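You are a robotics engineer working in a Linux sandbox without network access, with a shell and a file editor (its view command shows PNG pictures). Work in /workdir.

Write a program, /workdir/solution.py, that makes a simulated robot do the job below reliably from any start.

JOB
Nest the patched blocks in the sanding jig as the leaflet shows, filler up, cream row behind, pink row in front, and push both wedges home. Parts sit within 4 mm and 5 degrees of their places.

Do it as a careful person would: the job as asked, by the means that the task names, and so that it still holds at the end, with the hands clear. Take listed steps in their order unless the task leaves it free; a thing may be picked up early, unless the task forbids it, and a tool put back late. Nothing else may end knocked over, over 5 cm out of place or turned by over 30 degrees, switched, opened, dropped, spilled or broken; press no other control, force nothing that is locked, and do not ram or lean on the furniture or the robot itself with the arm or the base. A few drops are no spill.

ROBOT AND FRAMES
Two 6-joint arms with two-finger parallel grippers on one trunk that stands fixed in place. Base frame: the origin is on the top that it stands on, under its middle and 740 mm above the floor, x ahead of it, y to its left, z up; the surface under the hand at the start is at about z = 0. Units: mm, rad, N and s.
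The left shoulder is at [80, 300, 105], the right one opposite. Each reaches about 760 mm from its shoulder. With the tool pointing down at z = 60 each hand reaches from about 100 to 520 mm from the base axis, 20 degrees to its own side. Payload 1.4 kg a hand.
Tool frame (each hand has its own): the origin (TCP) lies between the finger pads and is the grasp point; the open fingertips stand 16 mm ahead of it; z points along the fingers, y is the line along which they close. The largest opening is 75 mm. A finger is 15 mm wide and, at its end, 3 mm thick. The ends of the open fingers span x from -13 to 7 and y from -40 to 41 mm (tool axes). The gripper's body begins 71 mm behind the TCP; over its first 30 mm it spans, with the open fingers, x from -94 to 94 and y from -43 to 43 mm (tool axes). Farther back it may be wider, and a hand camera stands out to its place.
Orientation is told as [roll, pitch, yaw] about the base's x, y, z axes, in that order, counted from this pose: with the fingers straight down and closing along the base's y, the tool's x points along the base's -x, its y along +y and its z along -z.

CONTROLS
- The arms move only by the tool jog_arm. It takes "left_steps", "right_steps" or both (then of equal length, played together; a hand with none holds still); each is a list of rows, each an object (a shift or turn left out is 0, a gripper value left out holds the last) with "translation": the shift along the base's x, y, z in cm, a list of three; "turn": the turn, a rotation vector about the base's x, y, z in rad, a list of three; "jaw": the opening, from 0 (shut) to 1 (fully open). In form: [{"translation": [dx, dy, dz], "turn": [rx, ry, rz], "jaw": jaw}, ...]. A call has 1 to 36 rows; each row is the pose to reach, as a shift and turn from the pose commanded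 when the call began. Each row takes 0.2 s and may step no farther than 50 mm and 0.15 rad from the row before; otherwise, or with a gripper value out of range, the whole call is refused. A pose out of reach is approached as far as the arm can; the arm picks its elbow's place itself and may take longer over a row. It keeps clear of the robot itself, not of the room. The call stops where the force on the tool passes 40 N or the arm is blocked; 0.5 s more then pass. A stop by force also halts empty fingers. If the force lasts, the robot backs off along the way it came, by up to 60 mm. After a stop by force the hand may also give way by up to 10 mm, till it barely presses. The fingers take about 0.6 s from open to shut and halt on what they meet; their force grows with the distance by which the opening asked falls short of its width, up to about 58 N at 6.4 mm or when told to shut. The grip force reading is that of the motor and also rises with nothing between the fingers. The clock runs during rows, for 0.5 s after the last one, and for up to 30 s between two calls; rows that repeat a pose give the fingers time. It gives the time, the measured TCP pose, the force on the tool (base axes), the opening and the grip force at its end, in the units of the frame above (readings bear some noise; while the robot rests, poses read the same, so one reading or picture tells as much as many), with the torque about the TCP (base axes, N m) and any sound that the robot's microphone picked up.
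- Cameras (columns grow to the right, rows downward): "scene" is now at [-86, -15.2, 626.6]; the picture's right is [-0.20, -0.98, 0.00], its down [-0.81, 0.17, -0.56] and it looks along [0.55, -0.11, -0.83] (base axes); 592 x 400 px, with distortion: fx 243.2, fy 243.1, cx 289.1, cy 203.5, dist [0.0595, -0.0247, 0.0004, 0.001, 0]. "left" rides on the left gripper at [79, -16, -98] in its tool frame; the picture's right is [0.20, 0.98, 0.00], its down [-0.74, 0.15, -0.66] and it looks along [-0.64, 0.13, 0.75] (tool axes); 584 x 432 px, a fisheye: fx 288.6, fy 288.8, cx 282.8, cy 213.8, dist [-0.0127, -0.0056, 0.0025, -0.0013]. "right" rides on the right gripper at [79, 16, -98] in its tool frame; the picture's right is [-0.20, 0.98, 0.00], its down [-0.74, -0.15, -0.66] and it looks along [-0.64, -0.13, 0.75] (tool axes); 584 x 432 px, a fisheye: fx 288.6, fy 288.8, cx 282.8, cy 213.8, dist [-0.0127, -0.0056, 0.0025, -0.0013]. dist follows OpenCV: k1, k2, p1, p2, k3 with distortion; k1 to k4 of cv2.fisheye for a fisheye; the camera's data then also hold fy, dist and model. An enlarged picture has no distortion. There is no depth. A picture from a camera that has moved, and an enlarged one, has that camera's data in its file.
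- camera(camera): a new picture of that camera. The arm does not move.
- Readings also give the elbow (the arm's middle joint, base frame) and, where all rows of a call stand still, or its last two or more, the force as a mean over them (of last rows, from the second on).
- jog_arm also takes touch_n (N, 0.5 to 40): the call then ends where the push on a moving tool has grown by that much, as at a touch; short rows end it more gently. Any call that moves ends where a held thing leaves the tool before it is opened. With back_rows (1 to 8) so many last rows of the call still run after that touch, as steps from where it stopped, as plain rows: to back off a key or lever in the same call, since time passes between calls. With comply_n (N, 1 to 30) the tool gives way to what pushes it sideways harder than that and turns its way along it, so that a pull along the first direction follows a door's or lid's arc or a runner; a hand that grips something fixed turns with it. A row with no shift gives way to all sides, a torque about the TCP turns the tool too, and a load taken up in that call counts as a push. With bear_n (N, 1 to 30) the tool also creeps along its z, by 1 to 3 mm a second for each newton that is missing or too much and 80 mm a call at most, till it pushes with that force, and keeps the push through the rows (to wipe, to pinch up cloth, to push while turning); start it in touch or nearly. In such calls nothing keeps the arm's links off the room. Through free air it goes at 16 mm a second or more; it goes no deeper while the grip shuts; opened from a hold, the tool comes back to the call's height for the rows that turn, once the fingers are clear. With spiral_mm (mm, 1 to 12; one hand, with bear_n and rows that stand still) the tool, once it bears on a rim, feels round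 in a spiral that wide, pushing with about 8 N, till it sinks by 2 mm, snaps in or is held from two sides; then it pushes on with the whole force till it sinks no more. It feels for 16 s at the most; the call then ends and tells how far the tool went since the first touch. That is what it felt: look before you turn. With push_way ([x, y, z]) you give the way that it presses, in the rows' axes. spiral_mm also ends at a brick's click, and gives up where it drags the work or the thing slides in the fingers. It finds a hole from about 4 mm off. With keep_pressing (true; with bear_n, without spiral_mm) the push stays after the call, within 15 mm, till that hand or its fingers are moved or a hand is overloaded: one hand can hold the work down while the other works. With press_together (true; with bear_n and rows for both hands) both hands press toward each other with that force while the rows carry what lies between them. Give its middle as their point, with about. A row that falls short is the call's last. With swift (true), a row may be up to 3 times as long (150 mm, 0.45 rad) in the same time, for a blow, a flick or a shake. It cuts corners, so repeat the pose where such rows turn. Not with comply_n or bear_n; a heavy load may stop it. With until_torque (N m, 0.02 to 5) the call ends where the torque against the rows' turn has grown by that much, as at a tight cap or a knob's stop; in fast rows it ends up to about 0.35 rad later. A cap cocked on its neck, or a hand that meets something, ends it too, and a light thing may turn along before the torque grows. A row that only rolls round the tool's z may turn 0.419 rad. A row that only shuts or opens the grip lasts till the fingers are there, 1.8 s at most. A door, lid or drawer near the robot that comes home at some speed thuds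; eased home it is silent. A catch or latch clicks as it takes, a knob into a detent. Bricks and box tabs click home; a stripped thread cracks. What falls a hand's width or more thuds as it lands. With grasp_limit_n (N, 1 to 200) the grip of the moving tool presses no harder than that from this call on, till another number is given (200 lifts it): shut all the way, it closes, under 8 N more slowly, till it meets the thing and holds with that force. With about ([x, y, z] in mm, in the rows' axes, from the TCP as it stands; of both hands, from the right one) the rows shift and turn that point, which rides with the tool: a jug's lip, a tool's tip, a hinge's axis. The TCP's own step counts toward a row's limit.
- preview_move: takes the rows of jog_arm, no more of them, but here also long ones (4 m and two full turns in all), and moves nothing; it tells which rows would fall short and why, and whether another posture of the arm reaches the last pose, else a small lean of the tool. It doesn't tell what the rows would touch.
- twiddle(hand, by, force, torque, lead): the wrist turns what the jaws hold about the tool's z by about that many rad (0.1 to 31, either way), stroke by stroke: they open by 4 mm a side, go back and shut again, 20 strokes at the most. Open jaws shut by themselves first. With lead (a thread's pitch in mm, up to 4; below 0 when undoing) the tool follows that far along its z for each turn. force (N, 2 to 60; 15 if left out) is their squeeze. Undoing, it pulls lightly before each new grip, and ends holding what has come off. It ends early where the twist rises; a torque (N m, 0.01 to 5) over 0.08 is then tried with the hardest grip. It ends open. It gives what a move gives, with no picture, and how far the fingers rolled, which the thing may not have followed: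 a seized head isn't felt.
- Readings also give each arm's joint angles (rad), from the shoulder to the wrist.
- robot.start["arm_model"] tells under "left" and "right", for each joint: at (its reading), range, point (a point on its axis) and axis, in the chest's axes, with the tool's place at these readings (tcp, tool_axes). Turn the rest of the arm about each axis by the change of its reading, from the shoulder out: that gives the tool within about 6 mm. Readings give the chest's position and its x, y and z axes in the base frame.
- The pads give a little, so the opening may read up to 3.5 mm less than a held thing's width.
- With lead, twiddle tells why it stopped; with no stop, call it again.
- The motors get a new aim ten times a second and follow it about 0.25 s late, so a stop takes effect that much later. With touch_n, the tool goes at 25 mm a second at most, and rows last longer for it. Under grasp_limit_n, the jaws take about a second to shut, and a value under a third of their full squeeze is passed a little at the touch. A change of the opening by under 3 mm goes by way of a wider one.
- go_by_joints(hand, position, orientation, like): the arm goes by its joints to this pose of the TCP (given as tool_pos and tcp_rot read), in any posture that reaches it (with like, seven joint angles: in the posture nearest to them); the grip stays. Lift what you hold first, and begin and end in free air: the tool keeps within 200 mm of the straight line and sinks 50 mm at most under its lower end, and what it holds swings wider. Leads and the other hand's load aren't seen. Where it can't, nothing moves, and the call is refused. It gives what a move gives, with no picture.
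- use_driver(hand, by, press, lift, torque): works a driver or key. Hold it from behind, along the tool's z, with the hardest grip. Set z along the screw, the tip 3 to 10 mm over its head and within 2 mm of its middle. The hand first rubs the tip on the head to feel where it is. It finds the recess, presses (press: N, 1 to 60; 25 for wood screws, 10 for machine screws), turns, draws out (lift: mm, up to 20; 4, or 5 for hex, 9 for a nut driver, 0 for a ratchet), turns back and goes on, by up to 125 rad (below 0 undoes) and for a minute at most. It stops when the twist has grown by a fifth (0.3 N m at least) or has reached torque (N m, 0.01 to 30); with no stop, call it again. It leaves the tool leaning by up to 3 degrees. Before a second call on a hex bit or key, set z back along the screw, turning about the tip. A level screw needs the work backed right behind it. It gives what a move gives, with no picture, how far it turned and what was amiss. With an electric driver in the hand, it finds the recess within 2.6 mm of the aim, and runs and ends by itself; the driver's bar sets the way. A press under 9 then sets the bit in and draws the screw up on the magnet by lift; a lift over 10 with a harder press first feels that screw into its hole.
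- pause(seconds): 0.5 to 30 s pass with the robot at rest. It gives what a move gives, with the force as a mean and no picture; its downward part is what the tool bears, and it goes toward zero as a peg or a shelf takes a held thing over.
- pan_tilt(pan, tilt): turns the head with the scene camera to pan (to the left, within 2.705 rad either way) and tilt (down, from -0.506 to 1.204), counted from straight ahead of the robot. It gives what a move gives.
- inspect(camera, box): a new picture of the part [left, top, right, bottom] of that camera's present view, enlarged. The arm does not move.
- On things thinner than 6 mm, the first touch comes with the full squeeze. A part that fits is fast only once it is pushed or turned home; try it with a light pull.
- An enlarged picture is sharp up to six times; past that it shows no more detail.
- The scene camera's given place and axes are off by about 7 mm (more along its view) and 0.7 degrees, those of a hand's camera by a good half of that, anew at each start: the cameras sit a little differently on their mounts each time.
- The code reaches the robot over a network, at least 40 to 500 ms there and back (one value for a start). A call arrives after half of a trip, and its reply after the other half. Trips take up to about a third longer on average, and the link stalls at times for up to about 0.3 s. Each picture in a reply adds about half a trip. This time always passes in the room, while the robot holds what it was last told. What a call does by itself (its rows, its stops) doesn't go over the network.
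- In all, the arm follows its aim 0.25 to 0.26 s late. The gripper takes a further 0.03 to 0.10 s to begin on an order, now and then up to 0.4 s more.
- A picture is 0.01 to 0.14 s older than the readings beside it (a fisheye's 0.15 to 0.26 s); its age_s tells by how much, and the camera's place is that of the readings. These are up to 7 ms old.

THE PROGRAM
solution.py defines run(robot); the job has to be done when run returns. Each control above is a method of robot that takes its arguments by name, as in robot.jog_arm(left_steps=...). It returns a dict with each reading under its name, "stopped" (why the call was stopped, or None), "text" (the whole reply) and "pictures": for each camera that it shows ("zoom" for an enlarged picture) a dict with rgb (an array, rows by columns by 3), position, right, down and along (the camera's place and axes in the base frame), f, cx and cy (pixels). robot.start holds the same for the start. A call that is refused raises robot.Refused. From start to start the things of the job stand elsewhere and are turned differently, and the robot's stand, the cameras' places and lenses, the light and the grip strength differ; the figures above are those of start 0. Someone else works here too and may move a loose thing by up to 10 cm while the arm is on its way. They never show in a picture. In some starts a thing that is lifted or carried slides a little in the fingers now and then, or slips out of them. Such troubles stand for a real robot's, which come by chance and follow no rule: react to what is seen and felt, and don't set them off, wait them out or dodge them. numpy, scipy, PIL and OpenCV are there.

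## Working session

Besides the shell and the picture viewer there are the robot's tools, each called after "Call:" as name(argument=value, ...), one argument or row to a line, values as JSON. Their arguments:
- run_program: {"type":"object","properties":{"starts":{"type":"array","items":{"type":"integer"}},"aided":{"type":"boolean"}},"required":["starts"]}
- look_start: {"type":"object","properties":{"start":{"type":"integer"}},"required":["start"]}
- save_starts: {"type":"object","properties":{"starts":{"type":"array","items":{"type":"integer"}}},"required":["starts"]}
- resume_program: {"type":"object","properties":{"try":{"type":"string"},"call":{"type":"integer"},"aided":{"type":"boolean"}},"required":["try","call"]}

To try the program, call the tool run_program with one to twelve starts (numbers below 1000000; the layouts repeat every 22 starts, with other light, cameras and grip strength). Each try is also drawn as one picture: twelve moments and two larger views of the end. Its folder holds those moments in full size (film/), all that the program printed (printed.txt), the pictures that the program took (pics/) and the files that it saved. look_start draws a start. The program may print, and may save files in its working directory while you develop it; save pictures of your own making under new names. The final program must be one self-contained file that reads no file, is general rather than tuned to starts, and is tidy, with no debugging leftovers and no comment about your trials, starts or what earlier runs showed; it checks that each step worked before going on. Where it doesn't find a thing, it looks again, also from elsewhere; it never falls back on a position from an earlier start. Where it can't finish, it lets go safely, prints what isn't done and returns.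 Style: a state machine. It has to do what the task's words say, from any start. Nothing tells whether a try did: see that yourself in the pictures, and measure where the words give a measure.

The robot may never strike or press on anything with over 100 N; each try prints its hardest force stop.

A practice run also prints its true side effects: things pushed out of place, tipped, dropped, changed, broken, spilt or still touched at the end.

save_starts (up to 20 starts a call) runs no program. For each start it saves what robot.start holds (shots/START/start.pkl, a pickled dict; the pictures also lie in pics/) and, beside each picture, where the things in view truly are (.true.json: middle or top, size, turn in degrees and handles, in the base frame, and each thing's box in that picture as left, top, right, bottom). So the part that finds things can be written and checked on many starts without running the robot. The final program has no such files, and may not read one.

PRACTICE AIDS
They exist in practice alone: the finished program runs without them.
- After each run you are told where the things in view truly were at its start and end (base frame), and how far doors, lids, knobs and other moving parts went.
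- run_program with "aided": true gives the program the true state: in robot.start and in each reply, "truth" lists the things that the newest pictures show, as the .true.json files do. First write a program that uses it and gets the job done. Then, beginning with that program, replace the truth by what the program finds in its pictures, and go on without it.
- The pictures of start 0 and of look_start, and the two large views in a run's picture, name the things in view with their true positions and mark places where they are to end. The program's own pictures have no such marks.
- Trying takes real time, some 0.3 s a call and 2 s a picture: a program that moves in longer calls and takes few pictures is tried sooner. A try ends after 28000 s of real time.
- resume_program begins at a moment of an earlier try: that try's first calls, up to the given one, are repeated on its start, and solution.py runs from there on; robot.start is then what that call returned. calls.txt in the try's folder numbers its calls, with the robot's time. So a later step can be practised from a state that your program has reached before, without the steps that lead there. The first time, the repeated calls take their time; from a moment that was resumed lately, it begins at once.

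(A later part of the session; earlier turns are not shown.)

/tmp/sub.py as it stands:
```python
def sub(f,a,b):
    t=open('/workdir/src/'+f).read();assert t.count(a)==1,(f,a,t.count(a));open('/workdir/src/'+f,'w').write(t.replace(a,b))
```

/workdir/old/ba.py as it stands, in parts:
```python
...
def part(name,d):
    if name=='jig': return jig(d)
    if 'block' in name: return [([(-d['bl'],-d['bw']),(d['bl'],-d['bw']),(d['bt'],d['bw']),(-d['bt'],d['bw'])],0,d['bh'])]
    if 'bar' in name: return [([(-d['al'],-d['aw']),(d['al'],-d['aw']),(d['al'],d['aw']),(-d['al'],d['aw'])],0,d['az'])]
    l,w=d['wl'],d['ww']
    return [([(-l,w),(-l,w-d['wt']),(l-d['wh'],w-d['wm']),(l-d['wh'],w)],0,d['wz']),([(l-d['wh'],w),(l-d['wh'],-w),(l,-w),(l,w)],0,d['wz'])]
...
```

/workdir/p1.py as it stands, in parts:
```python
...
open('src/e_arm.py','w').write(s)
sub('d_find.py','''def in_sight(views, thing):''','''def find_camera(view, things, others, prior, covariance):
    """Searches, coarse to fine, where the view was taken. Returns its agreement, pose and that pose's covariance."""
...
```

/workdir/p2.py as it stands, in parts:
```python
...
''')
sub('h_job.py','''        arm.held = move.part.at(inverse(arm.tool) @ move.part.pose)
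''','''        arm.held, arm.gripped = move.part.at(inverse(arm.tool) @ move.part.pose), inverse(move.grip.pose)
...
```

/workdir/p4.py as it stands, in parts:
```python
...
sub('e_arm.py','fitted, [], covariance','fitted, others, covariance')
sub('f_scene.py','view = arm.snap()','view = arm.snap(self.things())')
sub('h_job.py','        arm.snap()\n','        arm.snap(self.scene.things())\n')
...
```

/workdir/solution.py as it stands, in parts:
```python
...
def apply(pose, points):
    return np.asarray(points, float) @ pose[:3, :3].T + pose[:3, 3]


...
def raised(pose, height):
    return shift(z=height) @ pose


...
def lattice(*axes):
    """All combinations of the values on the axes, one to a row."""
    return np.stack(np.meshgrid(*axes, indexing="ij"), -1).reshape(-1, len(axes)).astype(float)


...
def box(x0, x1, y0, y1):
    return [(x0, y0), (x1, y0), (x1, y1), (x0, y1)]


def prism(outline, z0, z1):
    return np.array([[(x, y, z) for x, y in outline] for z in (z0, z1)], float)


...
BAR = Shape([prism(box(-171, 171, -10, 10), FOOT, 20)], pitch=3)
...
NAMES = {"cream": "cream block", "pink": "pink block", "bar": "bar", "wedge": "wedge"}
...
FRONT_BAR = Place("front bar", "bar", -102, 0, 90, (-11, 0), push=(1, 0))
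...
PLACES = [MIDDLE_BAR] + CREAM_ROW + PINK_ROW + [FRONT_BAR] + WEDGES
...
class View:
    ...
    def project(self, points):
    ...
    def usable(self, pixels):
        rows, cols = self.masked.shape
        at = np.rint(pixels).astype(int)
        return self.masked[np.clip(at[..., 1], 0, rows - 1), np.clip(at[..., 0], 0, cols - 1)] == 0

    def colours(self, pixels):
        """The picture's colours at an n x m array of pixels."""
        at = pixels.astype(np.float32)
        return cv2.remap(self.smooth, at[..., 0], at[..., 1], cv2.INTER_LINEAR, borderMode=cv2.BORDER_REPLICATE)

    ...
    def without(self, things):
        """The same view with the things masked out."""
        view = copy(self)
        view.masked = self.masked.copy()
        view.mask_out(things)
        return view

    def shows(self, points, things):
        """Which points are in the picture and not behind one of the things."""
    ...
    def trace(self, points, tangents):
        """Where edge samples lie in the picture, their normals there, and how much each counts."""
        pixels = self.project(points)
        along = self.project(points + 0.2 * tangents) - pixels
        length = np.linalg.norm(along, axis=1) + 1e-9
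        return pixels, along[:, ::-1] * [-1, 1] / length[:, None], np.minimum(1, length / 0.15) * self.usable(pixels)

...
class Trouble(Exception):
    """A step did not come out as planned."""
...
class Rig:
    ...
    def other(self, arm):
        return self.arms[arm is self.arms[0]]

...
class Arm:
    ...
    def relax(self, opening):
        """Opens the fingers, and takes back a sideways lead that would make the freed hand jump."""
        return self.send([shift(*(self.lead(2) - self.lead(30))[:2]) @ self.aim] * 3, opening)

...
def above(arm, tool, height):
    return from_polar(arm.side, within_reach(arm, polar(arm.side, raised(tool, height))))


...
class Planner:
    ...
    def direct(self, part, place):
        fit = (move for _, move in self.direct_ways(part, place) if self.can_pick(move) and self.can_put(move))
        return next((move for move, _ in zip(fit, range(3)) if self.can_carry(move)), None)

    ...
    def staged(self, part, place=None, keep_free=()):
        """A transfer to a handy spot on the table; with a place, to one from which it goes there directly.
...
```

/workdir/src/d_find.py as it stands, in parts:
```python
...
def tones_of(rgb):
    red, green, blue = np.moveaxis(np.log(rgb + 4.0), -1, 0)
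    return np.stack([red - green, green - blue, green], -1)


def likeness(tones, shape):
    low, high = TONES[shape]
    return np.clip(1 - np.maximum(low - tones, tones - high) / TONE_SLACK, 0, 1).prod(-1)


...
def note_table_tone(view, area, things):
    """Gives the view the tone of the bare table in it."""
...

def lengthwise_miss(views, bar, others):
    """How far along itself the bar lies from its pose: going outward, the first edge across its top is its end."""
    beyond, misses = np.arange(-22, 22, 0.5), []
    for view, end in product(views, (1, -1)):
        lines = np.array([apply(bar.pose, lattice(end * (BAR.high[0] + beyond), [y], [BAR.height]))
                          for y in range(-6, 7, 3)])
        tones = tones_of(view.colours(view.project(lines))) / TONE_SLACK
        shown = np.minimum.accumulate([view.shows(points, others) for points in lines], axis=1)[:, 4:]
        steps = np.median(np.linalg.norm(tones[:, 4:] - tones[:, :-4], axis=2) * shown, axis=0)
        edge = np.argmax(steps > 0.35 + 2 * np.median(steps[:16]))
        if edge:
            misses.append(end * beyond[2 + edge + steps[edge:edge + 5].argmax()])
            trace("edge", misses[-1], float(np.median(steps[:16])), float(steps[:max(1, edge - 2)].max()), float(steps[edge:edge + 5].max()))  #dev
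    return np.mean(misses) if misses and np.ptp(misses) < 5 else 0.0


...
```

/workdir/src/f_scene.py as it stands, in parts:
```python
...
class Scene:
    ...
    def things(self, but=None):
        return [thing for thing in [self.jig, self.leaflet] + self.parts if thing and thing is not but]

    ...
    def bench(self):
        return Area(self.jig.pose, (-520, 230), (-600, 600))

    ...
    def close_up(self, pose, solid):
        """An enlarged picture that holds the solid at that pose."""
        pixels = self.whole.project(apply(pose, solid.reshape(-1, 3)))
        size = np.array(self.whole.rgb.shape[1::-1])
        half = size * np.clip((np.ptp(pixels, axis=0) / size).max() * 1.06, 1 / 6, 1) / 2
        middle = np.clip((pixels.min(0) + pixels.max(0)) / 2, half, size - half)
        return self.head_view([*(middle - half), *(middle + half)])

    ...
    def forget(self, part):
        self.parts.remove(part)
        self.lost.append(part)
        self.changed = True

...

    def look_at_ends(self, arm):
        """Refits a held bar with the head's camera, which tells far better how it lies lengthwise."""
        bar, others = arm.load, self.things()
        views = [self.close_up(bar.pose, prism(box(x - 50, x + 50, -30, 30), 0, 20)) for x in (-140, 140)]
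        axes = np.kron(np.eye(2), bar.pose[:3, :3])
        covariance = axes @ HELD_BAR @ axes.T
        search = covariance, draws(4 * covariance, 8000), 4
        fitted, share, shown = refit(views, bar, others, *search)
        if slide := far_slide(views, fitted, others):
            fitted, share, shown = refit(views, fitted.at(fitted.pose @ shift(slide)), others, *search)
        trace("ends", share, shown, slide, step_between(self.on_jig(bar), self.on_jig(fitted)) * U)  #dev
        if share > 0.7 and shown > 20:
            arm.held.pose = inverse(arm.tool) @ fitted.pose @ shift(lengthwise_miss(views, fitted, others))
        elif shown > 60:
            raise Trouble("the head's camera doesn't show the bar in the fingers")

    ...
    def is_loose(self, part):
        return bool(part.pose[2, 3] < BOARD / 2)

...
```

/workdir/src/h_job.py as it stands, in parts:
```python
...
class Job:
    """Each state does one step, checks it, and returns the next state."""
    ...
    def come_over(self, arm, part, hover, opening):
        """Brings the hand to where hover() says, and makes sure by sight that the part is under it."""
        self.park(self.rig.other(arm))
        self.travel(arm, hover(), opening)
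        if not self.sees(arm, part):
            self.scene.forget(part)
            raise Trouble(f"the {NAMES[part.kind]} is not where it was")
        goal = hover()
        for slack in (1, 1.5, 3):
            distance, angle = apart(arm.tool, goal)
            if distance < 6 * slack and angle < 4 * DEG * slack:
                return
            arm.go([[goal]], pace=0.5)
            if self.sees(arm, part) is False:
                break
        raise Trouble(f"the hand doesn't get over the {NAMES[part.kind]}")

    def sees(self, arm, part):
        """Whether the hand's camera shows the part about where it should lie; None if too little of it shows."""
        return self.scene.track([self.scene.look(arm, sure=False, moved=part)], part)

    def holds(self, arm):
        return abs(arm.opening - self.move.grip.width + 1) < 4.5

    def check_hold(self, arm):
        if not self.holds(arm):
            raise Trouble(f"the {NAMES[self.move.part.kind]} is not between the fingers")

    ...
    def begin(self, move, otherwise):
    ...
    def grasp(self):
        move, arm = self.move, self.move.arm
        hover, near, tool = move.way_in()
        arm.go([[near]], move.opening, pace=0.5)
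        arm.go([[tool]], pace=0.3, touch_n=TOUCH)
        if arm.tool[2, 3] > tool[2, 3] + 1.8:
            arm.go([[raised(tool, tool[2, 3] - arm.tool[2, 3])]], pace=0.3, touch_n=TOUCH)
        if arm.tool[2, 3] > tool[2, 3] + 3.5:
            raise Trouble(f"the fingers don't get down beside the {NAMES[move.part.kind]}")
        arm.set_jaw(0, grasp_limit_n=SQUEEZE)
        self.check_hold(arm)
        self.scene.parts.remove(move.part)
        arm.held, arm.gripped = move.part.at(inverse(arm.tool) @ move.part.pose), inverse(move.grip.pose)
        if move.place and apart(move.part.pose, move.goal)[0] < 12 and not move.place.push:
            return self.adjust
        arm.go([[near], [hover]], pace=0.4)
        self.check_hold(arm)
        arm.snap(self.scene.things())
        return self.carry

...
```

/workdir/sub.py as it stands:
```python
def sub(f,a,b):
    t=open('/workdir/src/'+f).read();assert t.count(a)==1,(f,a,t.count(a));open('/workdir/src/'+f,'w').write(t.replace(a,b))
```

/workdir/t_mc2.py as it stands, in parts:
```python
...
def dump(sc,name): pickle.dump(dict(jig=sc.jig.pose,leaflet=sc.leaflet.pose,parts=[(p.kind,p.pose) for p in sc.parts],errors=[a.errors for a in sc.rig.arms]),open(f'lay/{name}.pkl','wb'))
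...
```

View /workdir/v/b.png

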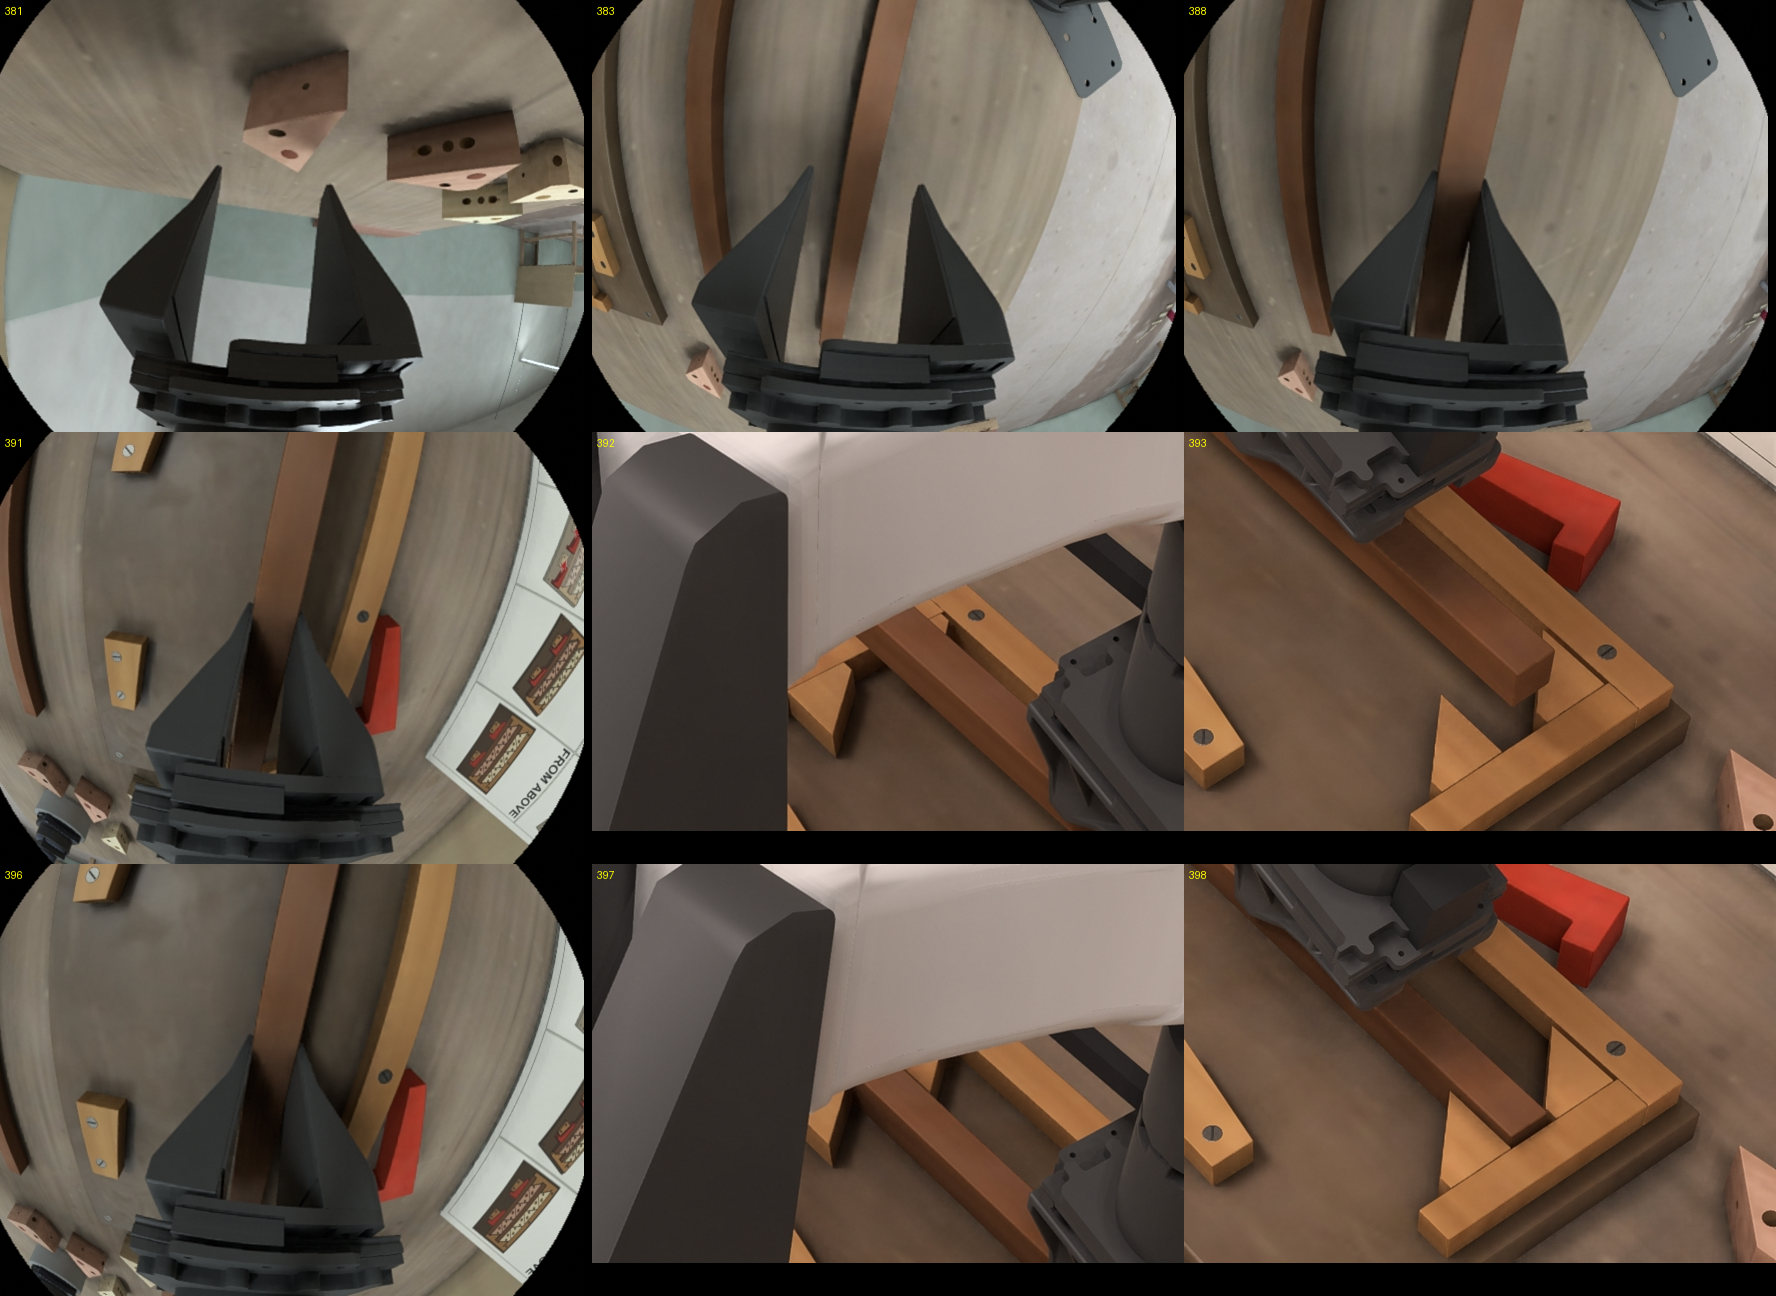

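View /workdir/v/a.png

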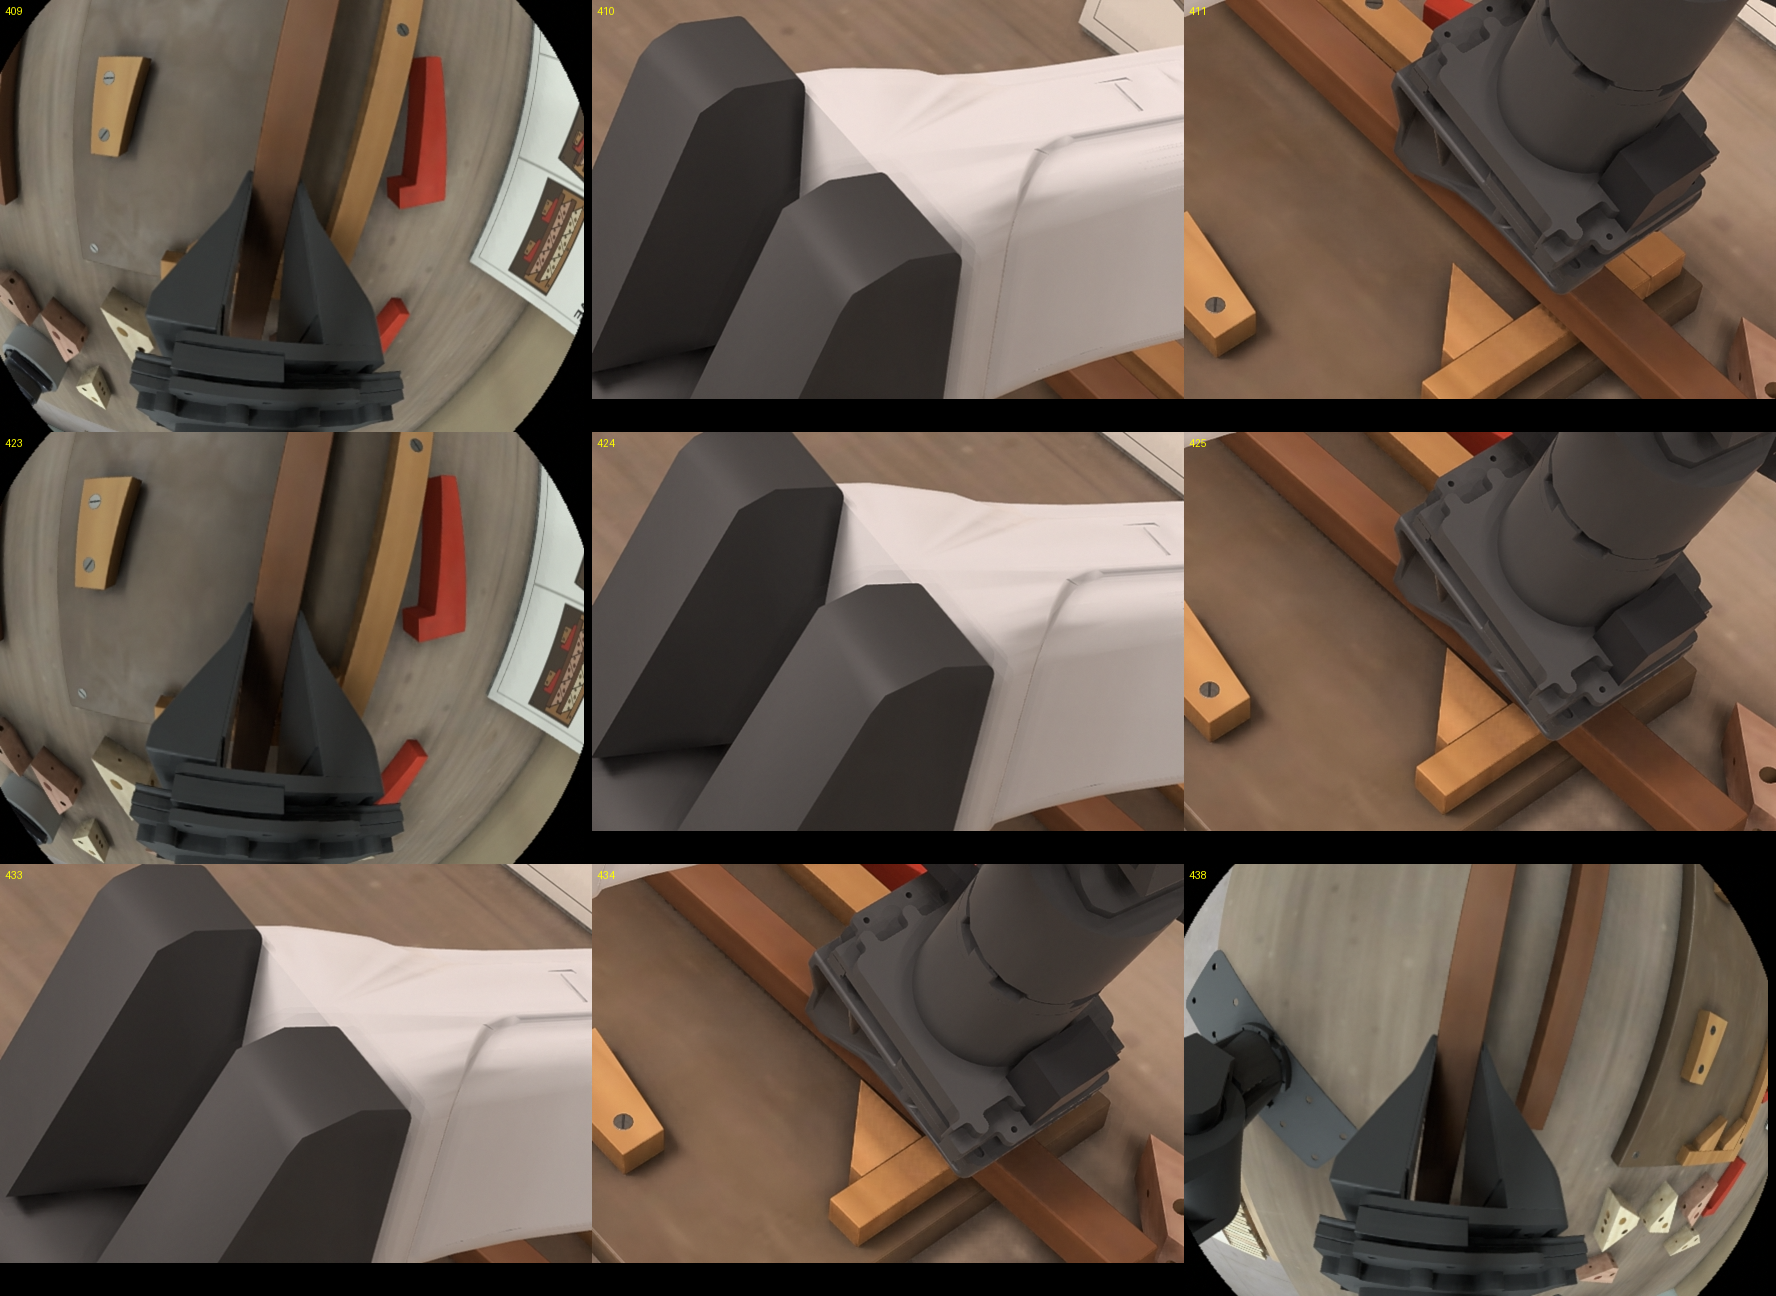

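```bash
cd /workdir && sed -n 1,135p src/c_view.py && cat dv.py | head -70 && cat devhead.py 2>/dev/null | head -70; cat build.py
```

```text
from b_model import *


# ---------------------------------------------------------------- pictures and edge fitting

class View:
    """One picture with its lens, the camera's believed pose and a mask of what is of no use."""

    def __init__(self, picture):
        self.rgb = np.ascontiguousarray(picture["rgb"])
        self.focal = np.array([picture["f"], picture.get("fy", picture["f"])], float)
        self.centre = np.array([picture["cx"], picture["cy"]], float)
        self.model, self.dist = picture.get("model"), picture.get("dist")
        self.told = np.eye(4)
        axes = np.array([picture["right"], picture["down"], picture["along"]], float).T
        self.told[:3, :3] = Rotation.from_matrix(axes).as_matrix()
        self.told[:3, 3] = picture["position"]
        self.pose = self.told
        self.table = None   # the tone of the bare table in it
        self.smooth = cv2.GaussianBlur(self.rgb.astype(np.float32), (0, 0), 0.6)
        self.masked = np.zeros(self.rgb.shape[:2], np.uint8)
        if self.model == "fisheye":
            rim = cv2.morphologyEx((self.rgb.max(2) < 12).astype(np.uint8), cv2.MORPH_OPEN, np.ones((15, 15)))
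            self.masked = cv2.dilate(rim, np.ones((13, 13)))
        self.masked[:2] = self.masked[-2:] = self.masked[:, :2] = self.masked[:, -2:] = 1

    def project(self, points):
        local = (points - self.pose[:3, 3]) @ self.pose[:3, :3]
        k = self.dist
        if self.model == "fisheye":
            r = np.hypot(local[..., 0], local[..., 1]) + 1e-9
            t = np.minimum(np.arctan2(r, local[..., 2]), 1.6)
            s = t * t
            flat = local[..., :2] * (t * (1 + s * (k[0] + s * (k[1] + s * (k[2] + s * k[3])))) / r)[..., None]
        else:
            flat = local[..., :2] / np.maximum(local[..., 2:], 1e-3)
            if self.model == "radial":
                x, y = flat[..., 0], flat[..., 1]
                s = np.minimum(x * x + y * y, 2.6)
                gain = 1 + s * (k[0] + s * (k[1] + s * k[4]))
                flat = np.stack([x * gain + 2 * k[2] * x * y + k[3] * (s + 2 * x * x),
                                 y * gain + 2 * k[3] * x * y + k[2] * (s + 2 * y * y)], -1)
        return np.clip(flat * self.focal + self.centre, -9999, 9999)

    def usable(self, pixels):
        rows, cols = self.masked.shape
        at = np.rint(pixels).astype(int)
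        return self.masked[np.clip(at[..., 1], 0, rows - 1), np.clip(at[..., 0], 0, cols - 1)] == 0

    def colours(self, pixels):
        """The picture's colours at an n x m array of pixels."""
        at = pixels.astype(np.float32)
        return cv2.remap(self.smooth, at[..., 0], at[..., 1], cv2.INTER_LINEAR, borderMode=cv2.BORDER_REPLICATE)

    def cover(self, things):
        """The pixels that the things take up."""
        cover = np.zeros_like(self.masked)
        shares = np.linspace(0, 1, 9)[:, None, None, None]
        for thing in things:
            for solid in thing.shape.solids:
                corners = apply(thing.pose, solid.reshape(-1, 3))
                points = (corners + shares * (corners[:, None] - corners)).reshape(-1, 3)
                points = points[(points - self.pose[:3, 3]) @ self.pose[:3, 2] > 10]
                if len(points):
                    cv2.fillConvexPoly(cover, cv2.convexHull(np.rint(self.project(points)).astype(np.int32)), 1)
        return cover

    def mask_out(self, things, margin=3):
        self.masked |= cv2.dilate(self.cover(things), np.ones((2 * margin + 1,) * 2))

    def without(self, things):
        """The same view with the things masked out."""
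        view = copy(self)
        view.masked = self.masked.copy()
        view.mask_out(things)
        return view

    def shows(self, points, things):
        """Which points are in the picture and not behind one of the things."""
        eye, seen = self.pose[:3, 3], self.usable(self.project(points))
        for thing in things:
            rays, to = points[seen] - eye, thing.pose[:3, 3] - eye
            share = np.clip(rays @ to / (rays * rays).sum(1), 0, 1)
            near = np.flatnonzero(seen)[np.linalg.norm(to - rays * share[:, None], axis=1) < thing.shape.radius]
            if len(near):
                back = inverse(thing.pose)
                seen[near] = ~thing.shape.hides(apply(back, eye), apply(back, points[near]))
        return seen

    def edges(self, things, others=(), outline_only=False):
        """The edge samples of the things that show: points, tangents, weights, whose they are."""
        columns = []
        for k, thing in enumerate(things):
            shape = thing.shape
            sight = apply(inverse(thing.pose), self.pose[:3, 3]) - shape.points
            facing = np.einsum("nij,nj->ni", shape.sides, sight) / np.linalg.norm(sight, axis=1)[:, None]
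            most, least = facing.max(1), facing.min(1)
            keep = (most > 0.12) & (shape.weights > 0) & ((least < 0) | (least > (2 if outline_only else 0.08)))
            columns.append((apply(thing.pose, shape.points[keep]), shape.tangents[keep] @ thing.pose[:3, :3].T,
                            shape.weights[keep], np.full(keep.sum(), k)))
        columns = [np.concatenate(column) for column in zip(*columns)]
        seen = self.shows(columns[0], list(things) + [other for other in others if other not in things])
        return [column[seen] for column in columns]

    def trace(self, points, tangents):
        """Where edge samples lie in the picture, their normals there, and how much each counts."""
        pixels = self.project(points)
        along = self.project(points + 0.2 * tangents) - pixels
        length = np.linalg.norm(along, axis=1) + 1e-9
        return pixels, along[:, ::-1] * [-1, 1] / length[:, None], np.minimum(1, length / 0.15) * self.usable(pixels)

    def contrast(self, pixels, normals, reach, step=0.5):
        """Colour contrast across each edge sample, at offsets of up to reach pixels."""
        offsets = np.arange(-reach - 2 * step, reach + 2.01 * step, step)
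        across = pixels[:, None] + normals[:, None] * offsets[:, None]
        along = normals[:, None, ::-1] * [-1, 1]
        profile = sum(self.colours(across + k * along) for k in (-1.2, 0, 1.2)) / 3
        change = profile[:, 2:] - profile[:, :-2]
        grey = change.mean(2, keepdims=True)
        return offsets[1:-1], np.sqrt(3 * grey[..., 0] ** 2 + 4 * ((change - grey) ** 2).sum(2))

    def find_edges(self, pixels, normals, reach):
        """Offset and strength of the best edge near each sample."""
        offsets, strength = self.contrast(pixels, normals, reach)
        inner = strength[:, 1:-1]
        peak = (inner >= strength[:, :-2]) & (inner > strength[:, 2:])
        merit = peak * np.sqrt(inner) * np.exp(-0.9 * (offsets[1:-1] / reach) ** 2)
        rows, k = np.arange(len(pixels)), merit.argmax(1) + 1
        a, b, c = strength[rows, k - 1], strength[rows, k], strength[rows, k + 1]
        found = offsets[k] + 0.5 * np.clip(0.5 * (a - c) / np.minimum(a - 2 * b + c, -1e-6), -1, 1)
        return found, b * peak.any(1)

    def slopes(self, points, pixels, normals, about):
        """How each sample moves along its normal per step of its body about the given point."""
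        grad = np.stack([((self.project(points + 0.05 * axis) - pixels) * normals).sum(1) / 0.05
"""dev helpers"""
import sys,os,json,glob,pickle,time
os.environ['OMP_NUM_THREADS']=os.environ['OPENBLAS_NUM_THREADS']='1'
sys.path.insert(0,os.environ.get('SRC','/workdir/src'))
from PIL import Image
import builtins,devhead
for _n in('trace','U','xyw'):setattr(builtins,_n,getattr(devhead,_n))
devhead._ECHO.append(print)
import importlib
globals().update({k:v for k,v in vars(importlib.import_module(sorted(os.path.basename(f)[:-3] for f in glob.glob('/workdir/src/[a-y]_*.py'))[-1])).items() if k[0]!='_'})
np.set_printoptions(precision=2,suppress=True,linewidth=200)
U=np.array([1,1,1,57.3,57.3,57.3])
def pic(f):
    d=json.load(open(f[:-4]+'.json'));d['rgb']=np.array(Image.open(f).convert('RGB'));return d
def draw(v,T,others=(),k=1,gamma=0.8):
    im=(255*(v.rgb/255.)**gamma).astype('u1');im[v.masked>0]=im[v.masked>0]//4*3+np.array([0,0,50],'u1')
    im=cv2.resize(im,None,fx=k,fy=k,interpolation=cv2.INTER_CUBIC)
    if T:
        for u in v.project(v.edges(T,others)[0]):
            x,y=np.rint((u+.5)*k-.5).astype(int);im[y,x]=(0,255,0)
    return im
def mont(ims,cols,out='v/a.png',scale=1):
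    h=max(i.shape[0] for i in ims);w=max(i.shape[1] for i in ims);R=np.zeros((h*((len(ims)-1)//cols+1),w*cols,3),'u1')
    for k,i in enumerate(ims):R[k//cols*h:k//cols*h+i.shape[0],k%cols*w:k%cols*w+i.shape[1]]=i
    if scale!=1:R=cv2.resize(R,None,fx=scale,fy=scale,interpolation=cv2.INTER_AREA)
    Image.fromarray(R).save(out)
def read_tool(r,h):
    T=shift(*r[h+'_tool_pos']);T[:3,:3]=Rotation.from_euler('xyz',r[h+'_tcp_rot']).as_matrix();return T@DOWN
def robot_things(r):
    T=[]
    for h,s in SIDES.items():
        t=read_tool(r,h);T+=hand_of(t,r[h+'_opening'])+links_of(s,joints_for(s,t))
    return T
def xyw(p): return np.array([p[0,3],p[1,3],yaw_of(p)/DEG])
class End(BaseException): pass
def load_log(run):
    L=pickle.load(open(run+'/log.pkl','rb'));fs=sorted(glob.glob(run+'/pics/*.png'),key=lambda f:int(os.path.basename(f).split('_')[0]))
    k=len(L[0][2]['pictures'])
    for i,l in enumerate(L):
        for c,p in l[2]['pictures'].items():
            if i==0: p['file']=f'{run}/pics/000_{c}.png'
            else: p['file']=fs[k] if k<len(fs) else None;k+=1
    return L
def with_rgb(r):
    r=dict(r);r['pictures']={c:dict(p,rgb=np.array(Image.open(p['file']).convert('RGB'))) for c,p in r['pictures'].items() if p['file'] and os.path.exists(p['file'])};return r
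class Replay:
    class Refused(Exception): pass
    def __init__(s,run,stop=10**9):
        s.L=load_log(run);s.k=0;s.start=with_rgb(s.L[0][2]);s.stop=stop;devhead._LOG[:]=[0]
    def __getattr__(s,name):
        def call(**k):
            if s.k+1>=len(s.L) or s.k+1>s.stop: raise End()
            if s.L[s.k+1][0]!=name: print('DIVERGED at',s.k+1,name,s.L[s.k+1][0]);raise End()
            s.k+=1;devhead._LOG.append(0);r=s.L[s.k][2]
            if 'refused' in r: raise s.Refused(r['refused'])
            return with_rgb(r)
        return call
def truth_of(L):
    d={}
    for l in L:
        for t in l[2].get('truth') or []: d[tuple(t['centre'])]=t
    return [t for t in d.values() if t['name']!='leaflet']
def kind_of(t): return [k for k in SHAPES if k in t['name']][0]
def why(arm,tools,opening,obstacles,held=None):
    tools=np.asarray(tools);out=['room %.2f'%arm.room(tools).min()]
    if arm.room(tools).min()<=-1: return out
    hand=hand_of(np.eye(4),opening)+([held] if held else [])
    for h in hand:
        for o in obstacles:
            c=clearance(swept(tools,h.skin()),[o],14)
import pickle as _pickle, time as _time, traceback as _tb
import numpy as np
U = np.array([1, 1, 1, 57.3, 57.3, 57.3])
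np.set_printoptions(precision=2, suppress=True, linewidth=220)
_TRACE, _LOG = [], []
def xyw(p): return np.array([p[0, 3], p[1, 3], np.degrees(np.arctan2(p[1, 0], p[0, 0]))])
def trace(*a):
    _TRACE.append(f"[{len(_LOG) - 1}] " + " ".join(f"{x:.2f}" if isinstance(x, float) else str(x) for x in a))
    if _ECHO: _ECHO[0](_TRACE[-1])
_ECHO, _CAP = [], [6000]
def _strip(r):
    d = {k: v for k, v in r.items() if k != "pictures"}
    d["pictures"] = {c: {k: v for k, v in p.items() if k != "rgb"} for c, p in r.get("pictures", {}).items()}
    return d
class _Logged:
    def __init__(s, robot):
        s._r, s.start, s.Refused = robot, robot.start, robot.Refused
        _LOG.append(("start", {}, _strip(robot.start), _time.time(), _time.process_time()))
    def __getattr__(s, name):
        def call(**k):
            if _time.time() - _LOG[0][3] > _CAP[0]: raise RuntimeError("real time cap")
            try: r = getattr(s._r, name)(**k)
            except s.Refused as e:
                _LOG.append((name, k, {"refused": str(e), "pictures": {}}, _time.time(), _time.process_time())); raise
            _LOG.append((name, k, _strip(r), _time.time(), _time.process_time()))
            return r
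        return call
def _dev_run(robot, main):
    try: main(_Logged(robot))
    except Exception: trace(_tb.format_exc()); print(_tb.format_exc()[-600:])
    finally:
        _pickle.dump(_LOG, open("log.pkl", "wb")); open("trace.txt", "w").write("\n".join(_TRACE) + "\n")
        print("calls", len(_LOG), "real", round(_time.time() - _LOG[0][3]), "cpu", round(_time.process_time() - _LOG[0][4]))
"""python3 build.py dev|final [last module] -> solution.py"""
import sys,glob,re,os
def build(mode,extra=None):
    files=sorted(f for f in glob.glob('/workdir/src/[a-y]_*.py'))+([f'/workdir/src/{extra}.py'] if extra else [])
    out=[]
    for f in files:
        t=open(f).read();t=re.sub(r'^from [a-z]_\w+ import \*\n+','',t,flags=re.M)
        if mode=='final': t=re.sub(r'^.*#dev\n','',t,flags=re.M)
        out.append(t.strip('\n'))
    text='\n\n\n'.join(out)+'\n'
    if mode=='final': return (open('/workdir/src/head.txt').read() if os.path.exists('/workdir/src/head.txt') else '')+text
    return open('/workdir/devhead.py').read()+text+'\n_main = run\ndef run(robot): _dev_run(robot, _main)\n'
if __name__=='__main__':
    t=build(*sys.argv[1:]);compile(t,'solution.py','exec');open('/workdir/solution.py','w').write(t);print(len(t.splitlines()),'lines')
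```

```bash
cd /workdir && cp old/src_024/d_find.py old/src_024/f_scene.py src/ && python3 - <<'E'
from sub import sub
sub('d_find.py','''def lengthwise_miss(views''','''def lies_shifted(view, bar, others):
    """Whether the bar's tone, along its line on the table, fits clearly better to a bar that is slid by 2 cm or more."""
    along, slides = np.arange(-290, 291, 2), np.arange(-120, 121, 4)
    pixels = view.project(np.array([apply(bar.pose, lattice(along, [y], [BAR.height])) for y in (-4, 0, 4)]))
    alike = likeness(tones_of(view.colours(pixels)) - view.table, BAR).max(0)
    votes = np.sign(alike - 0.2) * view.without(others).usable(pixels).all(0)
    scores = (np.abs(along - slides[:, None]) < BAR.high[0]) @ votes
    trace("shifted", slides[scores.argmax()], scores.max() - scores[np.abs(slides) < 20].max(), "".join("-.#"[int(v) + 1] for v in votes[::2]))  #dev
    return scores.max() > scores[np.abs(slides) < 20].max() + 6


def lengthwise_miss(views''')
sub('f_scene.py','''    def look_at_ends(self, arm):''','''    def has_shifted(self, bar):
        """Whether a loose bar has been moved along itself, which a hand's camera hardly shows."""
        view = self.close_up(bar.pose, prism(box(-290, 290, -30, 30), 0, 20))
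        note_table_tone(view, self.bench(), self.things())
        return lies_shifted(view, bar, self.things(but=bar))

    def look_at_ends(self, arm):''')
sub('h_job.py','''        if not self.sees(arm, part):
            self.scene.forget(part)
            raise Trouble(f"the {NAMES[part.kind]} is not where it was")
''','''        self.check_spot(part, self.sees(arm, part))
''')
sub('h_job.py','''    def holds(self, arm):''','''    def check_spot(self, part, is_there):
        if not is_there:
            self.scene.forget(part)
            raise Trouble(f"the {NAMES[part.kind]} is not where it was")

    def holds(self, arm):''')
sub('h_job.py','''        self.check_hold(arm)
        self.scene.parts.remove(move.part)
''','''        self.check_hold(arm)
        if move.part.shape is BAR and self.scene.is_loose(move.part):
            self.check_spot(move.part, not self.scene.has_shifted(move.part))
        self.scene.parts.remove(move.part)
''')
E
python3 build.py dev && cat >> solution.py <<'E'

_cases, _ls = [], lies_shifted
def lies_shifted(view, bar, others):
    _cases.append(dict(call=len(_LOG) - 1, pose=view.pose, mask=np.packbits(view.masked), table=view.table, bar=bar.pose, others=[(o.kind, o.pose) for o in others]))
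    _pickle.dump(_cases, open("cases.pkl", "wb"))
    _ls(view, bar, others)
    return True
def choose(self):
    if len(_cases) >= 3 or self.troubles > 6:
        return None
    self.move, self.tries = None, 0
    bars = sorted((p for p in self.scene.parts if p.kind == "bar"), key=lambda p: p.pose[0, 3])
    bar = bars[len(_cases) % len(bars)]
    place = [PLACES[0], FRONT_BAR][len(_cases) % 2]
    if len(_cases) == 2:
        self.planner.arms = [self.rig.other(self.first)]
    move = self.planner.direct(bar, place) or self.planner.staged(bar, place)
    if not move:
        return None
    if not _cases:
        self.first = move.arm
    return self.begin(move, "none")
Job.choose = choose
_spot = Job.check_spot
def check_spot(self, part, there):
    if not there and self.move.arm.opening < 30:
        arm = self.move.arm
        arm.relax(arm.opening + 10)
        arm.move([[raised(arm.tool, 15)], [above(arm, arm.tool, 45)]], pace=0.4)
        raise KeyError
    _spot(self, part, there)
Job.check_spot = check_spot
_grasp = Job.grasp
def grasp(self):
    try: return _grasp(self)
    except KeyError: return self.choose
Job.grasp = grasp
E
```

```text
2561 lines
```

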